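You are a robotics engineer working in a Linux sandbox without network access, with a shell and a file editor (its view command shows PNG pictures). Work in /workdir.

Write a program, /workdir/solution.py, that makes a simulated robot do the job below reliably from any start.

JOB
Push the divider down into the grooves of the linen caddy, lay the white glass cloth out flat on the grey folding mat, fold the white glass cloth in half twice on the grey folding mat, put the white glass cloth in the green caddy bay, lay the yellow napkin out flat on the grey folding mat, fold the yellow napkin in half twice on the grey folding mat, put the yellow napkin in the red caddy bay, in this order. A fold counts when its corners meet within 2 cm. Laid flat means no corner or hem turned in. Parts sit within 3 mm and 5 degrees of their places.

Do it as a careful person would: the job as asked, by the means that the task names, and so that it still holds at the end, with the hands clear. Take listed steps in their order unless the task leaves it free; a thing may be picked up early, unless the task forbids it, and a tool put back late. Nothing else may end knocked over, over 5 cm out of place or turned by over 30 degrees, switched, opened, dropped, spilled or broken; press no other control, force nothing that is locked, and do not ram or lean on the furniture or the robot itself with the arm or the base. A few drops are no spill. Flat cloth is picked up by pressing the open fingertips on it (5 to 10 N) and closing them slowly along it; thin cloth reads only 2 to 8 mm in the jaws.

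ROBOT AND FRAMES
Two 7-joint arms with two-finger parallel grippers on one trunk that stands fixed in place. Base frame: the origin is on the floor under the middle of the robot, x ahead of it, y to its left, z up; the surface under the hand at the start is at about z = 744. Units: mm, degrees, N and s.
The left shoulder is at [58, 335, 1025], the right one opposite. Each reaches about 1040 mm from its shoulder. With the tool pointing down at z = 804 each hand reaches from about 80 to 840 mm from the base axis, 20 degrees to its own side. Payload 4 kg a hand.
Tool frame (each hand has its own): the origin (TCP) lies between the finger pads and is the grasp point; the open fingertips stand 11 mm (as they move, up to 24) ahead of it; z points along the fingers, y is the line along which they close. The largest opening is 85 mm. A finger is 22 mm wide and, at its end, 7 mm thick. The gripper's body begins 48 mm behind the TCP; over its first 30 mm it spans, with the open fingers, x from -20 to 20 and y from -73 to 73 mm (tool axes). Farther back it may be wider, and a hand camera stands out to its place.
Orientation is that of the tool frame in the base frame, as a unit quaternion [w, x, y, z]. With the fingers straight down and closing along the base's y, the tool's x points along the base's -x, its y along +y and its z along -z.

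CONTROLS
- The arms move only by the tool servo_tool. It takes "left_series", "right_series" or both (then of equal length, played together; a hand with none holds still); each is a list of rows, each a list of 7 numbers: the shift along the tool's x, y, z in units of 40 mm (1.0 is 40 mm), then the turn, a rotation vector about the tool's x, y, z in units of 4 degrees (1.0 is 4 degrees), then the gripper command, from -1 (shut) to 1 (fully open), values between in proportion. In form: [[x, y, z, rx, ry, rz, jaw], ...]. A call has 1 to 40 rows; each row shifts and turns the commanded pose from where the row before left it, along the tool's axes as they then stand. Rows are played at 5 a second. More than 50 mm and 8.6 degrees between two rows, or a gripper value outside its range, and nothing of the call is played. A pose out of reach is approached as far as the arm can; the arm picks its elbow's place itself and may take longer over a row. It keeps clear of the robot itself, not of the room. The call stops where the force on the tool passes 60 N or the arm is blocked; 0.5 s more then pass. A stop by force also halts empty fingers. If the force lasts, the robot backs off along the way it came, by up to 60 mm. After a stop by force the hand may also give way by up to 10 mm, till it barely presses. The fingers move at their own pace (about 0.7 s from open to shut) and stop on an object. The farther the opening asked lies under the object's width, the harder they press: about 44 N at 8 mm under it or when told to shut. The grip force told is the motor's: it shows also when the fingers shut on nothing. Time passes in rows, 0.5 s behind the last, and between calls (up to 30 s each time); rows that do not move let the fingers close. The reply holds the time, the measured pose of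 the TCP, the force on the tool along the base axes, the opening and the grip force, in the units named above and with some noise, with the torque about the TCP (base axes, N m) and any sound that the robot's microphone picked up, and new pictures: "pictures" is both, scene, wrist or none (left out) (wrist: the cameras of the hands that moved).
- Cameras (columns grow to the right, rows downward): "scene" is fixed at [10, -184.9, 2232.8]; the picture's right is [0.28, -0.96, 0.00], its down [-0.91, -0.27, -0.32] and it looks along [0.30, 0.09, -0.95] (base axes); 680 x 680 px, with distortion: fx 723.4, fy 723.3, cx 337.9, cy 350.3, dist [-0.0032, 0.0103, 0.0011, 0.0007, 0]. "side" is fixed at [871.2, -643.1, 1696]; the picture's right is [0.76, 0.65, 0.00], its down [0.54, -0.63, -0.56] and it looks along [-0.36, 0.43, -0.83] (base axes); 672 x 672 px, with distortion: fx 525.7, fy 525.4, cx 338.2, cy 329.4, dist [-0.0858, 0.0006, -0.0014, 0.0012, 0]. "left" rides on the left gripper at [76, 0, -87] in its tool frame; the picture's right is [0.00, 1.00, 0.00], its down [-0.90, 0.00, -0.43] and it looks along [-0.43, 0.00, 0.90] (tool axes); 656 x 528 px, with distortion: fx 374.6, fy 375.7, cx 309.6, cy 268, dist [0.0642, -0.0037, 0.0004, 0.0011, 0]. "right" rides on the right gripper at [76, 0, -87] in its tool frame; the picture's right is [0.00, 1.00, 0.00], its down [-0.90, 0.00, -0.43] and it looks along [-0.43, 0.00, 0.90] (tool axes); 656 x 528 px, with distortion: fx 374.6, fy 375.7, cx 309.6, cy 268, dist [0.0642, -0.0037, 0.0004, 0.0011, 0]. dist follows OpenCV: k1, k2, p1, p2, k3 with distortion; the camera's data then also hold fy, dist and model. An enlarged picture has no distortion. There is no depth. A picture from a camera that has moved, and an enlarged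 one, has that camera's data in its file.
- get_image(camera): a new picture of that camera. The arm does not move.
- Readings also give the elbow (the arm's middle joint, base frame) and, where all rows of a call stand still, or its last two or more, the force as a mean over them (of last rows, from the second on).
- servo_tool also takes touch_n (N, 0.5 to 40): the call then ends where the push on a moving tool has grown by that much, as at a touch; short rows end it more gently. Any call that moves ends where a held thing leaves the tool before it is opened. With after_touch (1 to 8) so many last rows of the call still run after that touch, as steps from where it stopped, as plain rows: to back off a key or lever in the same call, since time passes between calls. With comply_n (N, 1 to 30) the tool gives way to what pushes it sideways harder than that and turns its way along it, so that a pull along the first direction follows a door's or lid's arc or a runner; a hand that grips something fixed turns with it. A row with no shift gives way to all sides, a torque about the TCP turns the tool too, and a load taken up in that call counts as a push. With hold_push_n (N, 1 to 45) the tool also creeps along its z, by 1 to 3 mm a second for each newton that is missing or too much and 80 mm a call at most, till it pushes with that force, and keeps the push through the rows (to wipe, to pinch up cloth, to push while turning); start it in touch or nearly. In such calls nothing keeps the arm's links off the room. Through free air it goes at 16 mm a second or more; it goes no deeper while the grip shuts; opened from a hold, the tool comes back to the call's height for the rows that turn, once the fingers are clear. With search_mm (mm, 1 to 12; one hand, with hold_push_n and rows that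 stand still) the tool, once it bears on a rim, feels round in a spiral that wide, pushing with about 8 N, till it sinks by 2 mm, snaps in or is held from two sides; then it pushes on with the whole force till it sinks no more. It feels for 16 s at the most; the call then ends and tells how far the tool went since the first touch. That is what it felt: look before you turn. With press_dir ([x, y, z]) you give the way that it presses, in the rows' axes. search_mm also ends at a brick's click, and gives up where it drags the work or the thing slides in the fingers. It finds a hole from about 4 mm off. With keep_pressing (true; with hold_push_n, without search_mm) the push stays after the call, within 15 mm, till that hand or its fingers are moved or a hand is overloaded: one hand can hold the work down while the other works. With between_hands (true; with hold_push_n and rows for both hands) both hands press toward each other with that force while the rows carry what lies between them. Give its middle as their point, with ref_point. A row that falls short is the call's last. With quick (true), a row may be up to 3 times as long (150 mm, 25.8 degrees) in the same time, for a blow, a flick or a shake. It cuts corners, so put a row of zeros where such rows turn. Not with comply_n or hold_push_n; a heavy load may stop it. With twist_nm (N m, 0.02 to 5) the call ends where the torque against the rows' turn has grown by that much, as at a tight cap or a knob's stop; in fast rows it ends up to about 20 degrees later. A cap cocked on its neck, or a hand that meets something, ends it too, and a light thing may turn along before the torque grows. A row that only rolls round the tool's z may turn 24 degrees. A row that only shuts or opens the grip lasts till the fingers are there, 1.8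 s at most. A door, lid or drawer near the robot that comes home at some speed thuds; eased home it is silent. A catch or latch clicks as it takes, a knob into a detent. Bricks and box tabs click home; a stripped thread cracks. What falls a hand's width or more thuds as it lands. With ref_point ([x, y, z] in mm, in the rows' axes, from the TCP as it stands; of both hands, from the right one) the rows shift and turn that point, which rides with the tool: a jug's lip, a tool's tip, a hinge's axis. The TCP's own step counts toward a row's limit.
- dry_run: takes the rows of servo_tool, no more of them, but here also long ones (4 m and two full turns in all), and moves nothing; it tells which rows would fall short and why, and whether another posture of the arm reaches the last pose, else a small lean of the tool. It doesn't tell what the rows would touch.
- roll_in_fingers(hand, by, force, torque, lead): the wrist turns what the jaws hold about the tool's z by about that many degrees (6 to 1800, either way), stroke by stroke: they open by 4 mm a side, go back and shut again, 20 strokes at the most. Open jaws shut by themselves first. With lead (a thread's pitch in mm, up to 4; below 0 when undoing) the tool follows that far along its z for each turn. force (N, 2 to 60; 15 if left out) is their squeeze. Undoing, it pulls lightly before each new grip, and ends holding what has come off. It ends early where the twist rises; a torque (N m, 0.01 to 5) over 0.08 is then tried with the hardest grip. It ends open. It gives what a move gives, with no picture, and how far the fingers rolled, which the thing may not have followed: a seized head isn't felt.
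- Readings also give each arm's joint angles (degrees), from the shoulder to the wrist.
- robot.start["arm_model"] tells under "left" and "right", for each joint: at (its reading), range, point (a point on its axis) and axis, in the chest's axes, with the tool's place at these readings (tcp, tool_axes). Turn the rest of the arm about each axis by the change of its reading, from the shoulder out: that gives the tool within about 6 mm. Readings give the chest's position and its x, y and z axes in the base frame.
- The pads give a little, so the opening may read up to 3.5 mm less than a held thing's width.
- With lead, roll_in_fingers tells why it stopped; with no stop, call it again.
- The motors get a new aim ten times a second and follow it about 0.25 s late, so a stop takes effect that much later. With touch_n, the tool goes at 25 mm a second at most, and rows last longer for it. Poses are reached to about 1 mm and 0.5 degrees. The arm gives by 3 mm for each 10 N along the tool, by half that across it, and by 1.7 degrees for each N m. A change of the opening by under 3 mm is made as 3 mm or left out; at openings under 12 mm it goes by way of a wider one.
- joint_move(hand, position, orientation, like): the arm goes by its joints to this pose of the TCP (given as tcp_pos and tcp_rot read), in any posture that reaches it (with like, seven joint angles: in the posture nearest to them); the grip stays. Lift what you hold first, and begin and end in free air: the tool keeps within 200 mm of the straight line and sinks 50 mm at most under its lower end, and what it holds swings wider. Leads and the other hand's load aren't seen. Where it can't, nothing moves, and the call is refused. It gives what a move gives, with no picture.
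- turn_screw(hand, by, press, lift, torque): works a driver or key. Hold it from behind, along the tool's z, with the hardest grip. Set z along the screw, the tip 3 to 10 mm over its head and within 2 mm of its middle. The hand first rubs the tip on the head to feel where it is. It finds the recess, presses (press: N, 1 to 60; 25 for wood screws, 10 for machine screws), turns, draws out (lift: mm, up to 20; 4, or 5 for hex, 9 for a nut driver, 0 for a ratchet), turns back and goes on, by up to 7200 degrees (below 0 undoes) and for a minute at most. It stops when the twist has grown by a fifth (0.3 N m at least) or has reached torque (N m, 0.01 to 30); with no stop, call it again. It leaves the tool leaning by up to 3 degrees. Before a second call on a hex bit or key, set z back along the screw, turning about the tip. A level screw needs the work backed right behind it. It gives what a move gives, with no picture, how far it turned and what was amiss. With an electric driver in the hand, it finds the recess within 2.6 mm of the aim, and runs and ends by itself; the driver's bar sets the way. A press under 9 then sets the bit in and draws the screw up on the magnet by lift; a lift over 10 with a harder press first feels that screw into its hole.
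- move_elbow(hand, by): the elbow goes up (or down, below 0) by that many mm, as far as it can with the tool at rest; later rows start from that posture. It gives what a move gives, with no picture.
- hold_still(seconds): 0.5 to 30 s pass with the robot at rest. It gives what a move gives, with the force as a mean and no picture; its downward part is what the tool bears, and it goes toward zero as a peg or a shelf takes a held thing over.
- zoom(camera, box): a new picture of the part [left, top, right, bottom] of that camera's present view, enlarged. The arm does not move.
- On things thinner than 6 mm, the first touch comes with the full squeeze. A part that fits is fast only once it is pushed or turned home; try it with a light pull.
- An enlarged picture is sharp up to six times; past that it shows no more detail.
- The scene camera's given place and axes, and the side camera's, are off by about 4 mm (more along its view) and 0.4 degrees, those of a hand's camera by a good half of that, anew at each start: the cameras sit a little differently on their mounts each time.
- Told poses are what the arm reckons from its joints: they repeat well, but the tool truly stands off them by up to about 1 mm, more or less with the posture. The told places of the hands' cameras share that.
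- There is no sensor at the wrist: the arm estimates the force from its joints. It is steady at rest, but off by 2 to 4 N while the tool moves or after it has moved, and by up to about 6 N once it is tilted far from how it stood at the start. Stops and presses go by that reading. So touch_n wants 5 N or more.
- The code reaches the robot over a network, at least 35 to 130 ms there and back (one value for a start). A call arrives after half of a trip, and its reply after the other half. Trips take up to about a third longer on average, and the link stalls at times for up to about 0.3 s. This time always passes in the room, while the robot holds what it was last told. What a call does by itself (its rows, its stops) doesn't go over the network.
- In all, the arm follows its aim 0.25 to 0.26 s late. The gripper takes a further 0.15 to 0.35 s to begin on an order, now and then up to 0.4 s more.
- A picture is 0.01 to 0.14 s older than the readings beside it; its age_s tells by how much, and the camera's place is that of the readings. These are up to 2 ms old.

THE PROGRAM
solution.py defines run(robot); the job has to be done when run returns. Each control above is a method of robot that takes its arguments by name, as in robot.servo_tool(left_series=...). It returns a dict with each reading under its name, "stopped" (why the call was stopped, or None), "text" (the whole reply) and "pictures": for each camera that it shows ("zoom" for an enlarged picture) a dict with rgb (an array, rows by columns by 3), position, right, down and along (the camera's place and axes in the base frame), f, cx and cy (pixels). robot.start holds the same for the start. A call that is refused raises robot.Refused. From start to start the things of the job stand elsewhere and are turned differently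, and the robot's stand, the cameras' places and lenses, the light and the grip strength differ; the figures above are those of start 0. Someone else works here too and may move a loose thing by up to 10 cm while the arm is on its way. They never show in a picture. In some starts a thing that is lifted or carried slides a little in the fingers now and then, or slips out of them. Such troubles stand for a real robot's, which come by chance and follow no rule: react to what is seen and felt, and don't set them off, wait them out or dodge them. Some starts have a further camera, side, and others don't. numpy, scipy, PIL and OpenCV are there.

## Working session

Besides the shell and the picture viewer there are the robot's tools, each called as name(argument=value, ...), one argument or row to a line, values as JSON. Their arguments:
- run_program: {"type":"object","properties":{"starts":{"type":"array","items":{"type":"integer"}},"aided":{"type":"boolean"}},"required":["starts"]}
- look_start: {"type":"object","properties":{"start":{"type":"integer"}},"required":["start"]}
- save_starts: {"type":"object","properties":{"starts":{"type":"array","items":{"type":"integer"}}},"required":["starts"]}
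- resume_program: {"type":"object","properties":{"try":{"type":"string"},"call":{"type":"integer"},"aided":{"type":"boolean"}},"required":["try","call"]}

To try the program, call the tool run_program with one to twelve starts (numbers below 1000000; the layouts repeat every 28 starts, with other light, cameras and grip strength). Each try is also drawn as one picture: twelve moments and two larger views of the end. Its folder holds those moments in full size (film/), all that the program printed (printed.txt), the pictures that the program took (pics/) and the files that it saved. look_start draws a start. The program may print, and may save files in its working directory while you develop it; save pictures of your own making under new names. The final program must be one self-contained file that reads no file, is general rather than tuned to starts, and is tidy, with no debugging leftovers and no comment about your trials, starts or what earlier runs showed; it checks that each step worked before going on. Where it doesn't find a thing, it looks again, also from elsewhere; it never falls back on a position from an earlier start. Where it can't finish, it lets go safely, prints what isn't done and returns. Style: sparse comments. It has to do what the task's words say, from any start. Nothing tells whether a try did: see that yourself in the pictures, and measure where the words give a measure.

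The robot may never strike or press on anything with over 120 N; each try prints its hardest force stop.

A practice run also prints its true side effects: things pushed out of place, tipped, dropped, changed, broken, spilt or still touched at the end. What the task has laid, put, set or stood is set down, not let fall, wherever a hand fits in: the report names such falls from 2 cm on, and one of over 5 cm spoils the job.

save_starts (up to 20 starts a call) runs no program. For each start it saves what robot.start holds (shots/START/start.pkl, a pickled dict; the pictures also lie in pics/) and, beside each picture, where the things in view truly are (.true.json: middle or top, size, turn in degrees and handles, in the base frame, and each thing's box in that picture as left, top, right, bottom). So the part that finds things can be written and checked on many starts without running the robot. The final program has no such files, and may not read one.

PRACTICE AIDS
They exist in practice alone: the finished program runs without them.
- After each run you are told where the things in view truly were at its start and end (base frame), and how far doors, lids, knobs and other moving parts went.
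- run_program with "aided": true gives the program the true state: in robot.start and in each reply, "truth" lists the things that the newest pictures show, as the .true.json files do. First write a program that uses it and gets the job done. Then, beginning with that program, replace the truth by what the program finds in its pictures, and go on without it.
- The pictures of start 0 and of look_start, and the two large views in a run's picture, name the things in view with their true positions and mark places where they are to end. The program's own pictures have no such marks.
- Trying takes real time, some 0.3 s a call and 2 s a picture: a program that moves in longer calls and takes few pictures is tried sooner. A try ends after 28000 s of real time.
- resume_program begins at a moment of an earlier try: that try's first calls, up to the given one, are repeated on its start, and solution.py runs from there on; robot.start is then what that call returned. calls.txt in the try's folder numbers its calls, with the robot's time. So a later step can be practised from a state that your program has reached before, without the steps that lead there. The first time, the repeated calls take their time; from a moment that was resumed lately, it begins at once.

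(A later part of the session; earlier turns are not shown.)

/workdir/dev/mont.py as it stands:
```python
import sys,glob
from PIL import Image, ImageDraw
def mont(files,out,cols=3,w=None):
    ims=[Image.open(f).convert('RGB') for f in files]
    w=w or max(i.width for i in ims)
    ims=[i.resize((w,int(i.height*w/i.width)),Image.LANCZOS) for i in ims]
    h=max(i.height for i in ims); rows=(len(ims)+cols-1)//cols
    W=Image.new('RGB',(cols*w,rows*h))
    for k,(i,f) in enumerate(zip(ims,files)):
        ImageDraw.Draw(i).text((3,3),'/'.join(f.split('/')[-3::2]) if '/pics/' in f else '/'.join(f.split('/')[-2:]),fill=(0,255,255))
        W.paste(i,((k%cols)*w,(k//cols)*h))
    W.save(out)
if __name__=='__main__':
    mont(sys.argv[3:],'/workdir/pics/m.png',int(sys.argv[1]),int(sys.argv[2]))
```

run_program(
  starts=[11,39,67,95,123,151,179,207,235,263,291,319],
  aided=true,
)

```text
start 11: the program ran to its end; ended at 89 s after 34 calls; force stops 0; side effects: none; picture: runs/008_start11/film.png
truly, at the start (base frame, mm): linen caddy middle [528.0, -486.0, 761.0], turned -80.0 degrees; divider middle [715.0, -19.0, 781.0], turned -75.0 degrees; white glass cloth middle [453.0, 321.0, 741.0], its own corners [[297.0, 499.0, 741.0], [320.0, 139.0, 741.0], [600.0, 148.0, 741.0], [576.0, 509.0, 741.0]], 100% lying open; grey folding mat top [485.0, -95.0, 744.0], turned -90.0 degrees; green caddy bay top [429.0, -503.0, 747.0], turned -80.0 degrees; yellow napkin middle [661.0, 326.0, 740.0], its own corners [[515.0, 493.0, 741.0], [495.0, 192.0, 741.0], [798.0, 166.0, 741.0], [817.0, 468.0, 742.0]], 100% lying open; red caddy bay top [626.0, -469.0, 747.0], turned -80.0 degrees; slotted rest middle [715.0, -19.0, 752.0], turned -75.0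 degrees
truly, at the end (base frame, mm): linen caddy middle [528.0, -486.0, 761.0], turned -80.0 degrees; divider middle [715.0, -19.0, 781.0], turned -75.0 degrees; white glass cloth middle [386.0, -185.0, 753.0], its own corners [[337.0, -266.0, 780.0], [341.0, -269.0, 747.0], [318.0, -254.0, 760.0], [331.0, -247.0, 748.0]], 25% lying open; grey folding mat top [485.0, -95.0, 744.0], turned -90.0 degrees; green caddy bay top [429.0, -503.0, 747.0], turned -80.0 degrees; yellow napkin middle [660.0, 326.0, 740.0], its own corners [[515.0, 493.0, 741.0], [495.0, 191.0, 741.0], [798.0, 166.0, 741.0], [817.0, 468.0, 742.0]], 100% lying open; red caddy bay top [626.0, -469.0, 747.0], turned -80.0 degrees; slotted rest middle [715.0, -19.0, 752.0], turned -75.0 degrees

start 39: the program ran to its end; ended at 90 s after 34 calls; force stops 0; side effects: none; picture: runs/008_start39/film.png
truly, at the start (base frame, mm): linen caddy middle [528.0, -486.0, 761.0], turned -80.0 degrees; divider middle [715.0, -19.0, 781.0], turned -75.0 degrees; white glass cloth middle [453.0, 321.0, 741.0], its own corners [[297.0, 499.0, 741.0], [320.0, 139.0, 741.0], [600.0, 148.0, 741.0], [576.0, 509.0, 741.0]], 100% lying open; grey folding mat top [485.0, -95.0, 744.0], turned -90.0 degrees; green caddy bay top [429.0, -503.0, 747.0], turned -80.0 degrees; yellow napkin middle [661.0, 326.0, 740.0], its own corners [[515.0, 493.0, 741.0], [495.0, 192.0, 741.0], [798.0, 166.0, 741.0], [817.0, 468.0, 742.0]], 100% lying open; red caddy bay top [626.0, -469.0, 747.0], turned -80.0 degrees; slotted rest middle [715.0, -19.0, 752.0], turned -75.0 degrees
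truly, at the end (base frame, mm): linen caddy middle [528.0, -486.0, 761.0], turned -80.0 degrees; divider middle [715.0, -19.0, 781.0], turned -75.0 degrees; white glass cloth middle [487.0, -184.0, 750.0], its own corners [[493.0, -107.0, 761.0], [361.0, -253.0, 745.0], [604.0, -277.0, 745.0], [617.0, -275.0, 754.0]], 49% lying open; grey folding mat top [485.0, -95.0, 744.0], turned -90.0 degrees; green caddy bay top [429.0, -503.0, 747.0], turned -80.0 degrees; yellow napkin middle [660.0, 326.0, 740.0], its own corners [[515.0, 493.0, 741.0], [495.0, 191.0, 741.0], [798.0, 166.0, 741.0], [817.0, 468.0, 742.0]], 100% lying open; red caddy bay top [626.0, -469.0, 747.0], turned -80.0 degrees; slotted rest middle [715.0, -19.0, 752.0], turned -75.0 degrees

start 67: the program ran to its end; ended at 91 s after 34 calls; force stops 0; side effects: none; picture: runs/008_start67/film.png
truly, at the start (base frame, mm): linen caddy middle [528.0, -486.0, 761.0], turned -80.0 degrees; divider middle [715.0, -19.0, 781.0], turned -75.0 degrees; white glass cloth middle [453.0, 321.0, 741.0], its own corners [[297.0, 499.0, 741.0], [320.0, 139.0, 741.0], [600.0, 148.0, 741.0], [576.0, 509.0, 741.0]], 100% lying open; grey folding mat top [485.0, -95.0, 744.0], turned -90.0 degrees; green caddy bay top [429.0, -503.0, 747.0], turned -80.0 degrees; yellow napkin middle [661.0, 326.0, 740.0], its own corners [[515.0, 493.0, 741.0], [495.0, 192.0, 741.0], [798.0, 166.0, 741.0], [817.0, 468.0, 742.0]], 100% lying open; red caddy bay top [626.0, -469.0, 747.0], turned -80.0 degrees; slotted rest middle [715.0, -19.0, 752.0], turned -75.0 degrees
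truly, at the end (base frame, mm): linen caddy middle [528.0, -486.0, 761.0], turned -80.0 degrees; divider middle [715.0, -19.0, 781.0], turned -75.0 degrees; white glass cloth middle [482.0, -171.0, 751.0], its own corners [[449.0, -61.0, 745.0], [343.0, -262.0, 745.0], [588.0, -275.0, 745.0], [586.0, -265.0, 755.0]], 52% lying open; grey folding mat top [485.0, -95.0, 744.0], turned -90.0 degrees; green caddy bay top [429.0, -503.0, 747.0], turned -80.0 degrees; yellow napkin middle [661.0, 326.0, 740.0], its own corners [[515.0, 493.0, 741.0], [495.0, 191.0, 741.0], [798.0, 166.0, 741.0], [817.0, 468.0, 742.0]], 100% lying open; red caddy bay top [626.0, -469.0, 747.0], turned -80.0 degrees; slotted rest middle [715.0, -19.0, 752.0], turned -75.0 degrees

start 95: the program ran to its end; ended at 91 s after 34 calls; force stops 0; side effects: none; picture: runs/008_start95/film.png
truly, at the start (base frame, mm): linen caddy middle [528.0, -486.0, 761.0], turned -80.0 degrees; divider middle [715.0, -19.0, 781.0], turned -75.0 degrees; white glass cloth middle [453.0, 321.0, 741.0], its own corners [[297.0, 499.0, 741.0], [320.0, 139.0, 741.0], [600.0, 148.0, 741.0], [576.0, 509.0, 741.0]], 100% lying open; grey folding mat top [485.0, -95.0, 744.0], turned -90.0 degrees; green caddy bay top [429.0, -503.0, 747.0], turned -80.0 degrees; yellow napkin middle [661.0, 326.0, 740.0], its own corners [[515.0, 493.0, 741.0], [495.0, 192.0, 741.0], [798.0, 166.0, 741.0], [817.0, 468.0, 742.0]], 100% lying open; red caddy bay top [626.0, -469.0, 747.0], turned -80.0 degrees; slotted rest middle [715.0, -19.0, 752.0], turned -75.0 degrees
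truly, at the end (base frame, mm): linen caddy middle [528.0, -486.0, 761.0], turned -80.0 degrees; divider middle [715.0, -19.0, 781.0], turned -75.0 degrees; white glass cloth middle [483.0, -167.0, 750.0], its own corners [[480.0, -64.0, 745.0], [336.0, -256.0, 745.0], [601.0, -278.0, 749.0], [596.0, -258.0, 757.0]], 54% lying open; grey folding mat top [485.0, -95.0, 744.0], turned -90.0 degrees; green caddy bay top [429.0, -503.0, 747.0], turned -80.0 degrees; yellow napkin middle [661.0, 326.0, 740.0], its own corners [[515.0, 493.0, 741.0], [495.0, 191.0, 741.0], [798.0, 166.0, 741.0], [817.0, 468.0, 742.0]], 100% lying open; red caddy bay top [626.0, -469.0, 747.0], turned -80.0 degrees; slotted rest middle [715.0, -19.0, 752.0], turned -75.0 degrees

start 123: the program ran to its end; ended at 89 s after 34 calls; force stops 0; side effects: none; picture: runs/008_start123/film.png
truly, at the start (base frame, mm): linen caddy middle [528.0, -486.0, 761.0], turned -80.0 degrees; divider middle [715.0, -19.0, 781.0], turned -75.0 degrees; white glass cloth middle [453.0, 321.0, 741.0], its own corners [[297.0, 499.0, 741.0], [320.0, 139.0, 741.0], [600.0, 148.0, 741.0], [576.0, 509.0, 741.0]], 100% lying open; grey folding mat top [485.0, -95.0, 744.0], turned -90.0 degrees; green caddy bay top [429.0, -503.0, 747.0], turned -80.0 degrees; yellow napkin middle [661.0, 326.0, 740.0], its own corners [[515.0, 493.0, 741.0], [495.0, 192.0, 741.0], [798.0, 166.0, 741.0], [817.0, 468.0, 742.0]], 100% lying open; red caddy bay top [626.0, -469.0, 747.0], turned -80.0 degrees; leaflet middle [864.0, -378.0, 873.0], turned -91.0 degrees; slotted rest middle [715.0, -19.0, 752.0], turned -75.0 degrees
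truly, at the end (base frame, mm): linen caddy middle [528.0, -486.0, 761.0], turned -80.0 degrees; divider middle [715.0, -19.0, 781.0], turned -75.0 degrees; white glass cloth middle [486.0, -174.0, 750.0], its own corners [[467.0, -67.0, 750.0], [343.0, -252.0, 745.0], [605.0, -285.0, 745.0], [606.0, -258.0, 754.0]], 53% lying open; grey folding mat top [485.0, -95.0, 744.0], turned -90.0 degrees; green caddy bay top [429.0, -503.0, 747.0], turned -80.0 degrees; yellow napkin middle [661.0, 326.0, 740.0], its own corners [[515.0, 493.0, 741.0], [495.0, 191.0, 741.0], [798.0, 166.0, 741.0], [817.0, 468.0, 742.0]], 100% lying open; red caddy bay top [626.0, -469.0, 747.0], turned -80.0 degrees; slotted rest middle [715.0, -19.0, 752.0], turned -75.0 degrees

start 151: the program ran to its end; ended at 92 s after 34 calls; force stops 0; side effects: none; picture: runs/008_start151/film.png
truly, at the start (base frame, mm): linen caddy middle [528.0, -486.0, 761.0], turned -80.0 degrees; divider middle [715.0, -19.0, 781.0], turned -75.0 degrees; white glass cloth middle [453.0, 321.0, 741.0], its own corners [[297.0, 499.0, 741.0], [320.0, 139.0, 741.0], [600.0, 148.0, 741.0], [576.0, 509.0, 741.0]], 100% lying open; grey folding mat top [485.0, -95.0, 744.0], turned -90.0 degrees; green caddy bay top [429.0, -503.0, 747.0], turned -80.0 degrees; yellow napkin middle [661.0, 326.0, 740.0], its own corners [[515.0, 493.0, 741.0], [495.0, 192.0, 741.0], [798.0, 166.0, 741.0], [817.0, 468.0, 742.0]], 100% lying open; red caddy bay top [626.0, -469.0, 747.0], turned -80.0 degrees; slotted rest middle [715.0, -19.0, 752.0], turned -75.0 degrees; leaflet middle [864.0, -378.0, 873.0], turned -91.0 degrees
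truly, at the end (base frame, mm): linen caddy middle [528.0, -486.0, 761.0], turned -80.0 degrees; divider middle [715.0, -19.0, 781.0], turned -75.0 degrees; white glass cloth middle [425.0, -225.0, 755.0], its own corners [[485.0, -147.0, 768.0], [324.0, -280.0, 745.0], [401.0, -327.0, 752.0], [392.0, -295.0, 749.0]], 27% lying open; grey folding mat top [485.0, -95.0, 744.0], turned -90.0 degrees; green caddy bay top [429.0, -503.0, 747.0], turned -80.0 degrees; yellow napkin middle [661.0, 326.0, 740.0], its own corners [[515.0, 493.0, 741.0], [495.0, 191.0, 741.0], [798.0, 166.0, 741.0], [817.0, 468.0, 742.0]], 100% lying open; red caddy bay top [626.0, -469.0, 747.0], turned -80.0 degrees; slotted rest middle [715.0, -19.0, 752.0], turned -75.0 degrees

start 179: the program ran to its end; ended at 87 s after 32 calls; force stops 0; side effects: none; picture: runs/008_start179/film.png
truly, at the start (base frame, mm): linen caddy middle [528.0, -486.0, 761.0], turned -80.0 degrees; divider middle [715.0, -20.0, 781.0], turned -75.0 degrees; white glass cloth middle [453.0, 321.0, 741.0], its own corners [[297.0, 499.0, 741.0], [320.0, 139.0, 741.0], [600.0, 148.0, 741.0], [576.0, 508.0, 741.0]], 100% lying open; grey folding mat top [485.0, -95.0, 744.0], turned -90.0 degrees; green caddy bay top [429.0, -503.0, 747.0], turned -80.0 degrees; yellow napkin middle [661.0, 326.0, 740.0], its own corners [[515.0, 493.0, 741.0], [495.0, 191.0, 741.0], [798.0, 166.0, 741.0], [817.0, 467.0, 742.0]], 100% lying open; red caddy bay top [626.0, -469.0, 747.0], turned -80.0 degrees; slotted rest middle [715.0, -20.0, 752.0], turned -75.0 degrees; leaflet middle [864.0, -379.0, 873.0], turned -91.0 degrees
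truly, at the end (base frame, mm): linen caddy middle [528.0, -486.0, 761.0], turned -80.0 degrees; divider middle [715.0, -20.0, 781.0], turned -75.0 degrees; white glass cloth middle [415.0, -190.0, 754.0], its own corners [[350.0, -209.0, 751.0], [342.0, -274.0, 745.0], [399.0, -279.0, 757.0], [450.0, -253.0, 751.0]], 26% lying open; grey folding mat top [485.0, -95.0, 744.0], turned -90.0 degrees; green caddy bay top [429.0, -503.0, 747.0], turned -80.0 degrees; yellow napkin middle [661.0, 326.0, 740.0], its own corners [[515.0, 493.0, 741.0], [495.0, 191.0, 741.0], [798.0, 166.0, 741.0], [817.0, 467.0, 742.0]], 100% lying open; red caddy bay top [626.0, -469.0, 747.0], turned -80.0 degrees; slotted rest middle [715.0, -20.0, 752.0], turned -75.0 degrees

start 207: the program ran to its end; ended at 84 s after 32 calls; force stops 0; side effects: none; picture: runs/008_start207/film.png
truly, at the start (base frame, mm): linen caddy middle [528.0, -486.0, 761.0], turned -80.0 degrees; divider middle [715.0, -19.0, 781.0], turned -75.0 degrees; white glass cloth middle [453.0, 321.0, 741.0], its own corners [[297.0, 499.0, 741.0], [320.0, 139.0, 741.0], [600.0, 148.0, 741.0], [576.0, 509.0, 741.0]], 100% lying open; grey folding mat top [485.0, -95.0, 744.0], turned -90.0 degrees; green caddy bay top [429.0, -503.0, 747.0], turned -80.0 degrees; yellow napkin middle [661.0, 326.0, 740.0], its own corners [[515.0, 493.0, 741.0], [495.0, 192.0, 741.0], [798.0, 166.0, 741.0], [817.0, 468.0, 742.0]], 100% lying open; red caddy bay top [626.0, -469.0, 747.0], turned -80.0 degrees; slotted rest middle [715.0, -19.0, 752.0], turned -75.0 degrees; leaflet middle [864.0, -378.0, 873.0], turned -91.0 degrees
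truly, at the end (base frame, mm): linen caddy middle [528.0, -486.0, 761.0], turned -80.0 degrees; divider middle [715.0, -19.0, 781.0], turned -75.0 degrees; white glass cloth middle [490.0, -170.0, 749.0], its own corners [[481.0, -18.0, 745.0], [349.0, -251.0, 745.0], [612.0, -277.0, 745.0], [609.0, -221.0, 750.0]], 56% lying open; grey folding mat top [485.0, -95.0, 744.0], turned -90.0 degrees; green caddy bay top [429.0, -503.0, 747.0], turned -80.0 degrees; yellow napkin middle [660.0, 326.0, 740.0], its own corners [[515.0, 493.0, 741.0], [495.0, 191.0, 741.0], [798.0, 166.0, 741.0], [817.0, 468.0, 742.0]], 100% lying open; red caddy bay top [626.0, -469.0, 747.0], turned -80.0 degrees; slotted rest middle [715.0, -19.0, 752.0], turned -75.0 degrees

start 235: the program ran to its end; ended at 90 s after 32 calls; force stops 0; side effects: none; picture: runs/008_start235/film.png
truly, at the start (base frame, mm): linen caddy middle [528.0, -486.0, 761.0], turned -80.0 degrees; divider middle [715.0, -19.0, 781.0], turned -75.0 degrees; white glass cloth middle [453.0, 321.0, 741.0], its own corners [[297.0, 499.0, 741.0], [320.0, 139.0, 741.0], [600.0, 148.0, 741.0], [576.0, 509.0, 741.0]], 100% lying open; grey folding mat top [485.0, -95.0, 744.0], turned -90.0 degrees; green caddy bay top [429.0, -503.0, 747.0], turned -80.0 degrees; yellow napkin middle [661.0, 326.0, 740.0], its own corners [[515.0, 493.0, 741.0], [495.0, 192.0, 741.0], [798.0, 166.0, 741.0], [817.0, 468.0, 742.0]], 100% lying open; red caddy bay top [626.0, -469.0, 747.0], turned -80.0 degrees; slotted rest middle [715.0, -19.0, 752.0], turned -75.0 degrees; leaflet middle [864.0, -378.0, 873.0], turned -91.0 degrees
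truly, at the end (base frame, mm): linen caddy middle [528.0, -486.0, 761.0], turned -80.0 degrees; divider middle [715.0, -19.0, 781.0], turned -75.0 degrees; white glass cloth middle [487.0, -171.0, 751.0], its own corners [[474.0, -51.0, 745.0], [345.0, -267.0, 746.0], [568.0, -275.0, 745.0], [542.0, -165.0, 749.0]], 50% lying open; grey folding mat top [485.0, -95.0, 744.0], turned -90.0 degrees; green caddy bay top [429.0, -503.0, 747.0], turned -80.0 degrees; yellow napkin middle [661.0, 326.0, 740.0], its own corners [[515.0, 493.0, 741.0], [495.0, 191.0, 741.0], [798.0, 166.0, 741.0], [817.0, 468.0, 742.0]], 100% lying open; red caddy bay top [626.0, -469.0, 747.0], turned -80.0 degrees; slotted rest middle [715.0, -19.0, 752.0], turned -75.0 degrees

start 263: the program ran to its end; ended at 84 s after 32 calls; force stops 0; side effects: none; picture: runs/008_start263/film.png
truly, at the start (base frame, mm): linen caddy middle [528.0, -486.0, 761.0], turned -80.0 degrees; divider middle [715.0, -19.0, 781.0], turned -75.0 degrees; white glass cloth middle [453.0, 321.0, 741.0], its own corners [[297.0, 499.0, 741.0], [320.0, 139.0, 741.0], [600.0, 148.0, 741.0], [576.0, 509.0, 741.0]], 100% lying open; grey folding mat top [485.0, -95.0, 744.0], turned -90.0 degrees; green caddy bay top [429.0, -503.0, 747.0], turned -80.0 degrees; yellow napkin middle [661.0, 326.0, 740.0], its own corners [[515.0, 493.0, 741.0], [495.0, 192.0, 741.0], [798.0, 166.0, 741.0], [817.0, 468.0, 742.0]], 100% lying open; red caddy bay top [626.0, -469.0, 747.0], turned -80.0 degrees; slotted rest middle [715.0, -19.0, 752.0], turned -75.0 degrees
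truly, at the end (base frame, mm): linen caddy middle [528.0, -486.0, 761.0], turned -80.0 degrees; divider middle [715.0, -19.0, 781.0], turned -75.0 degrees; white glass cloth middle [409.0, -185.0, 753.0], its own corners [[356.0, -265.0, 768.0], [352.0, -268.0, 745.0], [394.0, -276.0, 751.0], [426.0, -262.0, 751.0]], 26% lying open; grey folding mat top [485.0, -95.0, 744.0], turned -90.0 degrees; green caddy bay top [429.0, -503.0, 747.0], turned -80.0 degrees; yellow napkin middle [661.0, 326.0, 740.0], its own corners [[515.0, 493.0, 741.0], [495.0, 191.0, 741.0], [798.0, 166.0, 741.0], [817.0, 468.0, 742.0]], 100% lying open; red caddy bay top [626.0, -469.0, 747.0], turned -80.0 degrees; slotted rest middle [715.0, -19.0, 752.0], turned -75.0 degrees

start 291: the program ran to its end; ended at 87 s after 32 calls; force stops 0; side effects: none; picture: runs/008_start291/film.png
truly, at the start (base frame, mm): linen caddy middle [528.0, -486.0, 761.0], turned -80.0 degrees; divider middle [715.0, -19.0, 781.0], turned -75.0 degrees; white glass cloth middle [453.0, 321.0, 741.0], its own corners [[297.0, 499.0, 741.0], [320.0, 139.0, 741.0], [600.0, 148.0, 741.0], [576.0, 509.0, 741.0]], 100% lying open; grey folding mat top [485.0, -95.0, 744.0], turned -90.0 degrees; green caddy bay top [429.0, -503.0, 747.0], turned -80.0 degrees; yellow napkin middle [661.0, 326.0, 740.0], its own corners [[515.0, 493.0, 741.0], [495.0, 192.0, 741.0], [798.0, 166.0, 741.0], [817.0, 468.0, 742.0]], 100% lying open; red caddy bay top [626.0, -469.0, 747.0], turned -80.0 degrees; slotted rest middle [715.0, -19.0, 752.0], turned -75.0 degrees
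truly, at the end (base frame, mm): linen caddy middle [528.0, -486.0, 761.0], turned -80.0 degrees; divider middle [715.0, -19.0, 781.0], turned -75.0 degrees; white glass cloth middle [484.0, -174.0, 750.0], its own corners [[464.0, -72.0, 745.0], [355.0, -247.0, 745.0], [598.0, -285.0, 748.0], [607.0, -253.0, 751.0]], 52% lying open; grey folding mat top [485.0, -95.0, 744.0], turned -90.0 degrees; green caddy bay top [429.0, -503.0, 747.0], turned -80.0 degrees; yellow napkin middle [660.0, 326.0, 740.0], its own corners [[515.0, 493.0, 741.0], [495.0, 191.0, 741.0], [798.0, 166.0, 741.0], [817.0, 468.0, 742.0]], 100% lying open; red caddy bay top [626.0, -469.0, 747.0], turned -80.0 degrees; slotted rest middle [715.0, -19.0, 752.0], turned -75.0 degrees

start 319: the program ran to its end; ended at 84 s after 32 calls; force stops 0; side effects: none; picture: runs/008_start319/film.png
truly, at the start (base frame, mm): linen caddy middle [528.0, -486.0, 761.0], turned -80.0 degrees; divider middle [715.0, -19.0, 781.0], turned -75.0 degrees; white glass cloth middle [453.0, 321.0, 741.0], its own corners [[297.0, 499.0, 741.0], [320.0, 139.0, 741.0], [600.0, 148.0, 741.0], [576.0, 509.0, 741.0]], 100% lying open; grey folding mat top [485.0, -95.0, 744.0], turned -90.0 degrees; green caddy bay top [429.0, -503.0, 747.0], turned -80.0 degrees; yellow napkin middle [661.0, 326.0, 740.0], its own corners [[515.0, 493.0, 741.0], [495.0, 192.0, 741.0], [798.0, 166.0, 741.0], [817.0, 468.0, 742.0]], 100% lying open; red caddy bay top [626.0, -469.0, 747.0], turned -80.0 degrees; slotted rest middle [715.0, -19.0, 752.0], turned -75.0 degrees
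truly, at the end (base frame, mm): linen caddy middle [528.0, -486.0, 761.0], turned -80.0 degrees; divider middle [715.0, -19.0, 781.0], turned -75.0 degrees; white glass cloth middle [485.0, -170.0, 750.0], its own corners [[476.0, -36.0, 745.0], [337.0, -263.0, 746.0], [588.0, -283.0, 749.0], [584.0, -187.0, 760.0]], 53% lying open; grey folding mat top [485.0, -95.0, 744.0], turned -90.0 degrees; green caddy bay top [429.0, -503.0, 747.0], turned -80.0 degrees; yellow napkin middle [660.0, 326.0, 740.0], its own corners [[515.0, 493.0, 741.0], [495.0, 191.0, 741.0], [798.0, 166.0, 741.0], [817.0, 468.0, 742.0]], 100% lying open; red caddy bay top [626.0, -469.0, 747.0], turned -80.0 degrees; slotted rest middle [715.0, -19.0, 752.0], turned -75.0 degrees
```

```bash
cd /workdir; for d in $(ls -dv runs/008_*); do echo == $d; grep -v "hang\|open\|^    " $d/log.txt | sed 's/ t [0-9.]*$//' | cut -c1-120 | tr -d ',[]' ; done;  python3 dev/mont.py 6 320 $(for d in $(ls -dv runs/008_*); do ls $d/pics/*right.png | tail -n 4 | sed -n '1p;4p'; done | tr '\n' ' ')
```

```text
== runs/008_start11
  pinch  12.4 12.4 (2.7 12.5) (2.7 11.8)
  lift (2.7 12.1) (2.7 10.8) -16 10 -11 -13 -7 -15 None
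 laid 335 76 745 339 -253 745 610 -281 746 612 79 745 759.0 1.0
fold (40 -3 2.5) (7 45)
  pinch  13.2 11.6 (3.2 3.2) (3.5 4.6)
 over 336 83 745 342 -264 748 377 -252 751 390 60 748 770.0 0.5
 free 333 84 745 341 -269 746 320 -253 761 345 67 760 771.0 0.46
gaps 12 -17 15 -21 16 15
  pinch  11.9 (40.5 0.0) (6.5 20.8)
 over 347 -179 768 341 -269 746 323 -255 761 349 -241 762 786.0 0.26
 free 337 -266 780 341 -269 747 318 -254 760 331 -247 748 780.0 0.25
gaps -4 3 33 0 0 0 -23 15 13 -10 22 1 270.70054960250854
== runs/008_start39
  pinch  12.9 12.5 (2.3 22.9) (4.6 4.1)
  lift (2.3 23.2) (4.2 3.3) -17 9 -11 -13 -5 -16 None
 laid 332 83 745 359 -252 745 609 -279 746 609 82 745 759.0 1.0
fold (36 4 0) (7 45)
  pinch  11.8 12.9 (2.3 2.3) (7.6 8.2)
 over 334 84 745 362 -254 745 601 -279 747 613 72 745 759.0 0.99
 free 334 84 745 362 -254 745 601 -279 747 613 72 745 759.0 0.99
gaps 279 -12 0 239 -25 2
  pinch  9.9 (39.9 0.0) (2.7 6.4)
 over 481 -56 745 361 -253 745 604 -277 745 591 -174 748 777.0 0.54
 free 493 -107 761 361 -253 745 604 -277 745 617 -275 754 782.0 0.49
gaps 132 146 16 0 0 0 243 -24 0 256 -22 9 258.40563225746155
== runs/008_start67
  pinch  10.8 12.7 (3.1 9.6) (4.7 4.2)
  lift (2.8 8.5) (2.5 32.1) -16 9 -11 -12 -6 -15 None
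 laid 336 75 745 339 -255 745 611 -281 746 613 79 745 758.0 1.0
fold (44 5 0) (7 45)
  pinch  11.2 11.5 (0.9 1.1) (3.1 5.3)
 over 338 81 745 343 -262 745 560 -277 754 616 74 745 786.0 0.94
 free 338 81 745 343 -262 745 572 -276 748 616 73 745 778.0 0.94
gaps 278 -8 0 228 -15 3
  pinch  12.1 (40.3 0.0) (3.1 4.5)
 over 449 -61 745 343 -262 745 593 -268 753 581 -188 768 776.0 0.51
 free 449 -61 745 343 -262 745 588 -275 745 586 -265 755 775.0 0.52
gaps 106 201 0 0 0 0 245 -13 0 243 -3 10 257.4904956817627
== runs/008_start95
  pinch  11.3 11.5 (2.9 7.9) (3.1 7.6)
  lift (2.9 7.6) (2.9 6.5) -17 9 -12 -14 -5 -15 None
 laid 337 80 745 336 -253 745 605 -280 746 611 80 745 757.0 1.0
fold (40 -3 2.5) (16 45)
  pinch  13.2 11.3 (0.0 29.1) (2.9 8.3)
 over 337 83 745 336 -255 745 556 -277 777 604 73 745 792.0 0.93
 free 337 83 745 336 -255 745 603 -273 748 605 72 745 762.0 0.97
gaps 268 -11 0 267 -18 3
  pinch  13.2 (40.1 0.0) (2.9 12.3)
 over 480 -64 745 336 -256 745 601 -276 754 560 -186 784 784.0 0.53
 free 480 -64 745 336 -256 745 601 -278 749 596 -258 757 779.0 0.54
gaps 144 192 0 0 0 0 265 -22 4 260 -2 12 265.6957952976227
== runs/008_start123
  pinch  10.8 11.6 (4.4 6.4) (3.6 6.3)
  lift (3.2 4.0) (3.2 5.8) -16 9 -11 -13 -6 -16 None
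 laid 333 69 745 343 -253 745 611 -284 746 612 76 745 768.0 0.99
fold (36 4 0) (16 45)
  pinch  9.2 8.8 (0.0 2.4) (0.0 2.7)
 over 336 75 745 343 -251 745 604 -285 745 614 70 745 769.0 0.98
 free 336 75 745 343 -251 745 604 -285 745 614 70 745 769.0 0.98
gaps 278 -5 0 261 -34 0
  pinch  12.4 (40.0 0.0) (4.8 6.2)
 over 469 -67 748 343 -252 745 604 -285 745 596 -190 776 781.0 0.53
 free 467 -67 750 343 -252 745 605 -285 745 606 -258 754 783.0 0.53
gaps 124 185 5 0 0 0 262 -33 0 263 -6 9 242.43361473083496
== runs/008_start151
  pinch  12.1 10.9 (4.8 6.0) (3.6 7.2)
  lift (3.2 2.5) (2.7 5.9) -16 8 -13 -12 -6 -15 None
 laid 335 78 745 336 -257 745 606 -280 745 612 79 745 756.0 1.0
fold (44 5 0) (16 45)
  pinch  11.2 11.6 (3.2 6.2) (3.2 3.7)
 over 339 87 745 338 -261 745 406 -260 758 422 25 747 772.0 0.5
 free 339 86 745 338 -261 745 401 -271 753 428 33 757 779.0 0.5
gaps 89 -53 12 63 -10 8
  pinch  14.5 (40.0 0.0) (4.4 7.8)
 over 457 -74 764 338 -261 745 402 -270 752 404 -228 749 796.0 0.26
 free 485 -147 768 324 -280 745 401 -327 752 392 -295 749 789.0 0.27
gaps 161 133 23 0 0 0 77 -47 7 68 -15 4 290.88465547561646
== runs/008_start179
  pinch  12.3 11.2 (2.8 16.5) (2.8 10.1)
  lift (2.5 16.4) (2.8 9.8) -16 8 -13 -14 -5 -15 None
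 laid 330 61 745 343 -262 745 613 -283 746 608 76 745 763.0 0.99
fold (40 -3 2.5) (30 0)
  pinch  12.3 10.1 (4.5 4.9) (2.8 9.8)
 over 331 65 745 342 -271 745 390 -260 770 379 62 766 786.0 0.5
 free 330 65 745 342 -273 745 400 -278 752 384 67 754 766.0 0.5
gaps 54 2 9 58 -5 7
  pinch  10.9 (40.3 0.1) (3.1 13.1)
 over 349 -202 759 342 -274 745 399 -279 756 453 -246 762 803.0 0.26
 free 350 -209 751 342 -274 745 399 -279 757 450 -253 751 781.0 0.26
gaps 8 65 6 0 0 0 57 -5 12 108 21 6 272.7680506706238
== runs/008_start207
  pinch  13.2 11.5 (2.4 26.8) (3.6 6.4)
  lift (2.4 27.3) (3.1 4.9) -16 9 -12 -13 -6 -15 None
 laid 327 65 745 348 -251 745 615 -281 746 604 78 745 769.0 1.0
fold (36 4 0) (30 0)
  pinch  12.4 12.0 (0.0 21.6) (0.0 21.6)
 over 331 70 745 349 -251 745 606 -281 745 607 73 745 767.0 0.99
 free 331 70 745 349 -251 745 606 -281 745 607 73 745 767.0 0.99
gaps 276 3 0 257 -30 0
  pinch  13.2 (40.0 0.0) (7.9 23.7)
 over 479 -16 745 349 -251 745 612 -277 745 544 -179 780 794.0 0.56
 free 481 -18 745 349 -251 745 612 -277 745 609 -221 750 777.0 0.56
gaps 132 233 0 0 0 0 263 -26 0 260 30 5 240.7365391254425
== runs/008_start235
  pinch  12.2 10.3 (4.2 5.3) (2.7 16.7)
  lift (3.0 3.8) (2.7 16.5) -15 8 -14 -13 -6 -15 None
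 laid 332 66 745 338 -265 745 612 -280 745 608 80 745 760.0 0.99
fold (44 5 0) (30 0)
  pinch  11.8 12.5 (1.5 2.8) (2.3 35.6)
 over 336 83 745 344 -269 745 554 -278 755 612 73 745 787.0 0.92
 free 336 83 745 344 -269 745 570 -276 746 613 72 745 779.0 0.92
gaps 277 -11 0 226 -6 0
  pinch  11.8 (39.9 0.0) (3.0 5.1)
 over 473 -48 745 345 -267 746 571 -274 745 545 -161 753 786.0 0.49
 free 474 -51 745 345 -267 746 568 -275 745 542 -165 749 782.0 0.5
gaps 129 216 -1 0 0 0 223 -8 -1 197 102 3 256.67869901657104
== runs/008_start263
  pinch  12.1 12.1 (3.6 6.2) (3.2 5.4)
  lift (3.2 5.2) (3.2 4.5) -16 6 -15 -14 -5 -14 None
 laid 327 75 745 348 -264 745 609 -281 746 605 79 745 760.0 1.0
fold (40 -3 2.5) (45 0)
  pinch  12.4 12.8 (3.6 4.5) (3.2 7.6)
 over 328 76 745 352 -269 745 401 -264 786 382 74 784 802.0 0.48
 free 328 76 745 352 -268 745 391 -277 750 391 78 752 764.0 0.49
gaps 63 2 7 39 -9 5
  pinch  13.7 (40.3 0.0) (7.9 28.5)
 over 355 -170 787 352 -268 745 392 -276 750 411 -220 817 817.0 0.25
 free 356 -265 768 352 -268 745 394 -276 751 426 -262 751 784.0 0.26
gaps 4 3 23 0 0 0 42 -8 6 74 6 6 249.89178466796875
== runs/008_start291
  pinch  11.5 13.7 (4.0 6.2) (4.8 5.9)
  lift (3.1 4.3) (3.6 3.3) -16 9 -12 -12 -6 -15 None
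 laid 334 68 745 355 -247 745 610 -283 746 603 77 745 765.0 0.97
fold (36 4 0) (45 0)
  pinch  12.0 14.7 (3.6 2.5) (4.0 4.3)
 over 334 68 745 355 -247 745 598 -285 748 608 66 745 766.0 0.96
 free 334 68 745 355 -247 745 598 -285 748 608 66 745 766.0 0.96
gaps 274 -2 0 243 -38 3
  pinch  13.2 (39.9 0.0) (4.0 6.0)
 over 465 -70 745 355 -247 745 598 -285 748 603 -183 797 805.0 0.52
 free 464 -72 745 355 -247 745 598 -285 748 607 -253 751 779.0 0.52
gaps 109 175 0 0 0 0 243 -38 3 252 -6 6 243.39318227767944
== runs/008_start319
  pinch  13.3 11.2 (4.3 6.4) (3.2 6.8)
  lift (3.2 2.5) (2.9 7.2) -17 8 -11 -13 -6 -15 None
 laid 336 72 745 338 -256 745 610 -283 746 613 78 745 758.0 1.0
fold (44 5 0) (45 0)
  pinch  13.7 12.2 (0.0 22.9) (4.7 4.9)
 over 337 77 745 339 -263 745 550 -279 766 615 67 745 782.0 0.92
 free 337 77 745 339 -263 745 582 -279 761 615 67 745 771.0 0.94
gaps 278 -10 0 243 -16 16
  pinch  14.4 (40.0 0.1) (6.1 3.6)
 over 475 -33 745 337 -263 746 588 -283 750 590 -184 778 803.0 0.53
 free 476 -36 745 337 -263 746 588 -283 749 584 -187 760 776.0 0.53
gaps 139 227 -1 0 0 0 251 -20 3 247 76 14 243.91907906532288
```

View /workdir/pics/m.png

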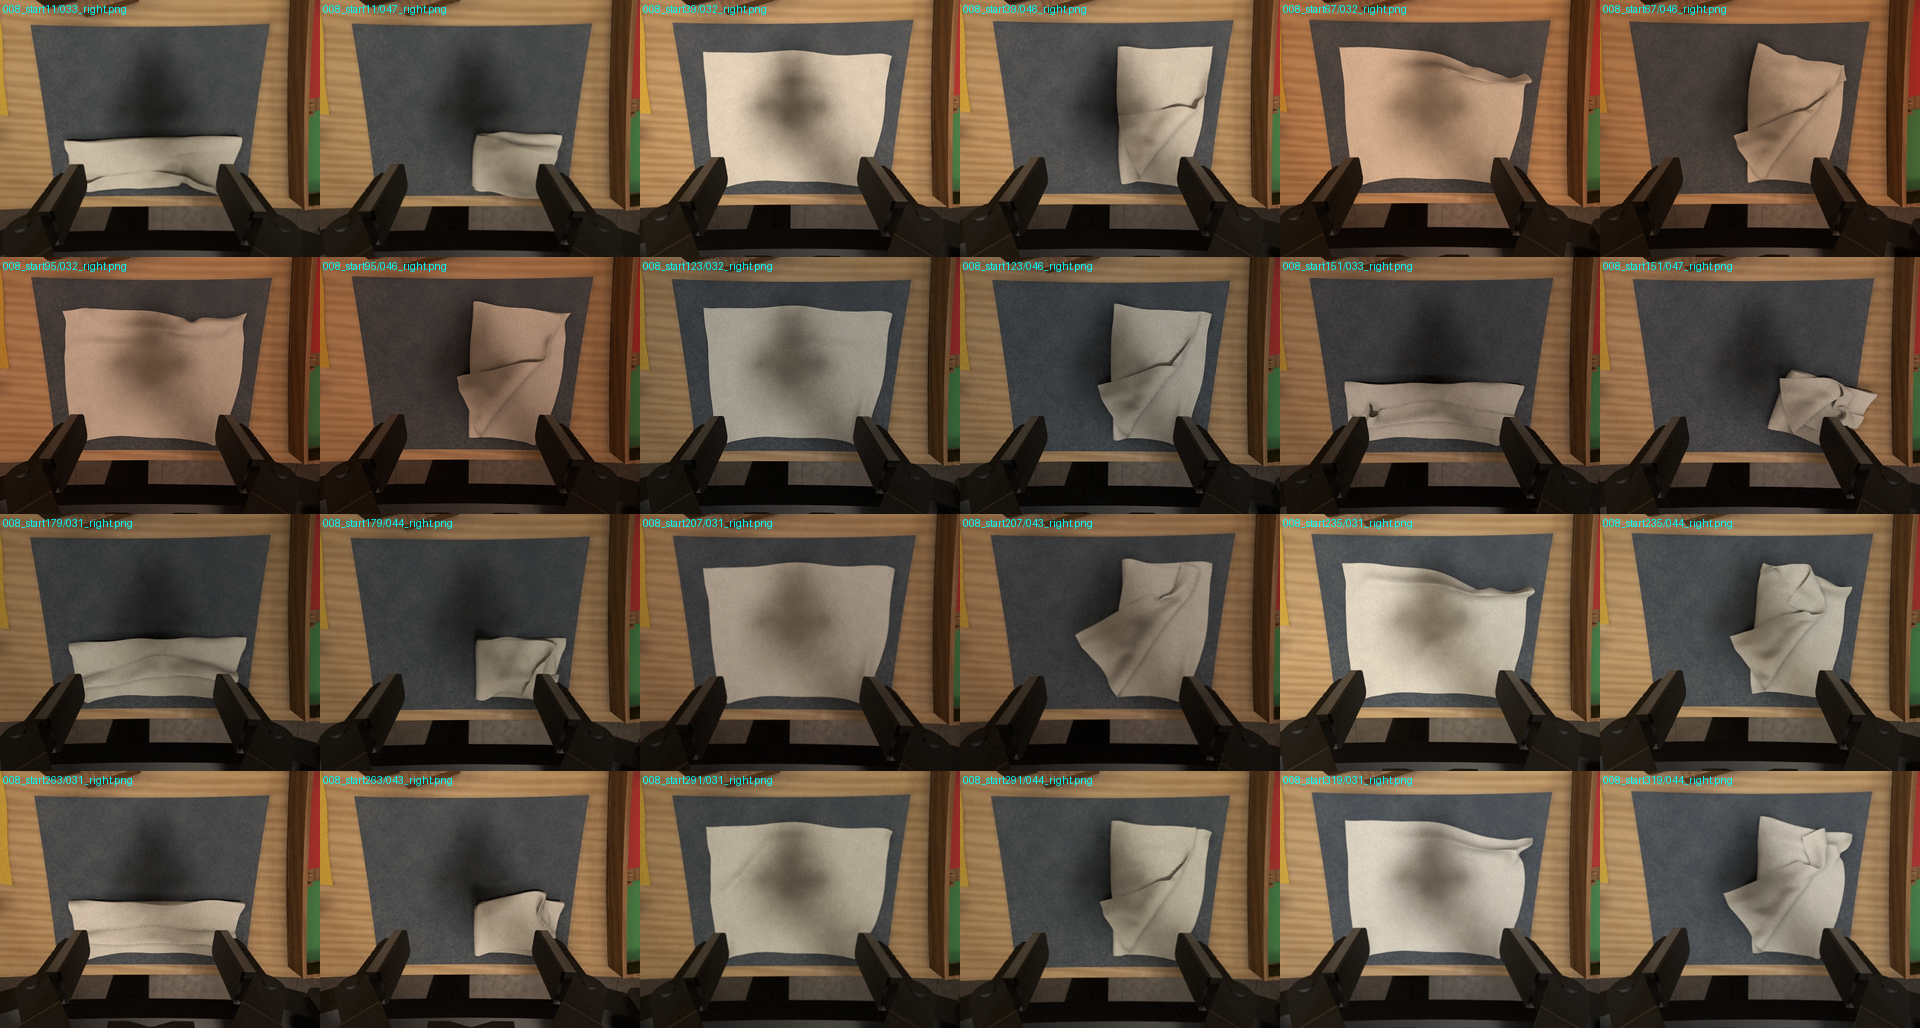

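```bash
cd /workdir && ls . dev runs | head -120
```

```text
.:
dev
pics
runs
shots
solution.py
start0

dev:
base0.py
dbg.py
e1.py
e2.py
e3.py
e4.py
e5.py
e6.py
mont.py
motion.py
reach.py
truth.py

runs:
003_start0
004_start0
005_start100
005_start16
005_start44
005_start72
006_start100
006_start128
006_start156
006_start16
006_start184
006_start212
006_start240
006_start268
006_start296
006_start324
006_start44
006_start72
007_start0
007_start1
007_start10
007_start11
007_start2
007_start7
007_start8
007_start9
008_start11
008_start123
008_start151
008_start179
008_start207
008_start235
008_start263
008_start291
008_start319
008_start39
008_start67
008_start95
```

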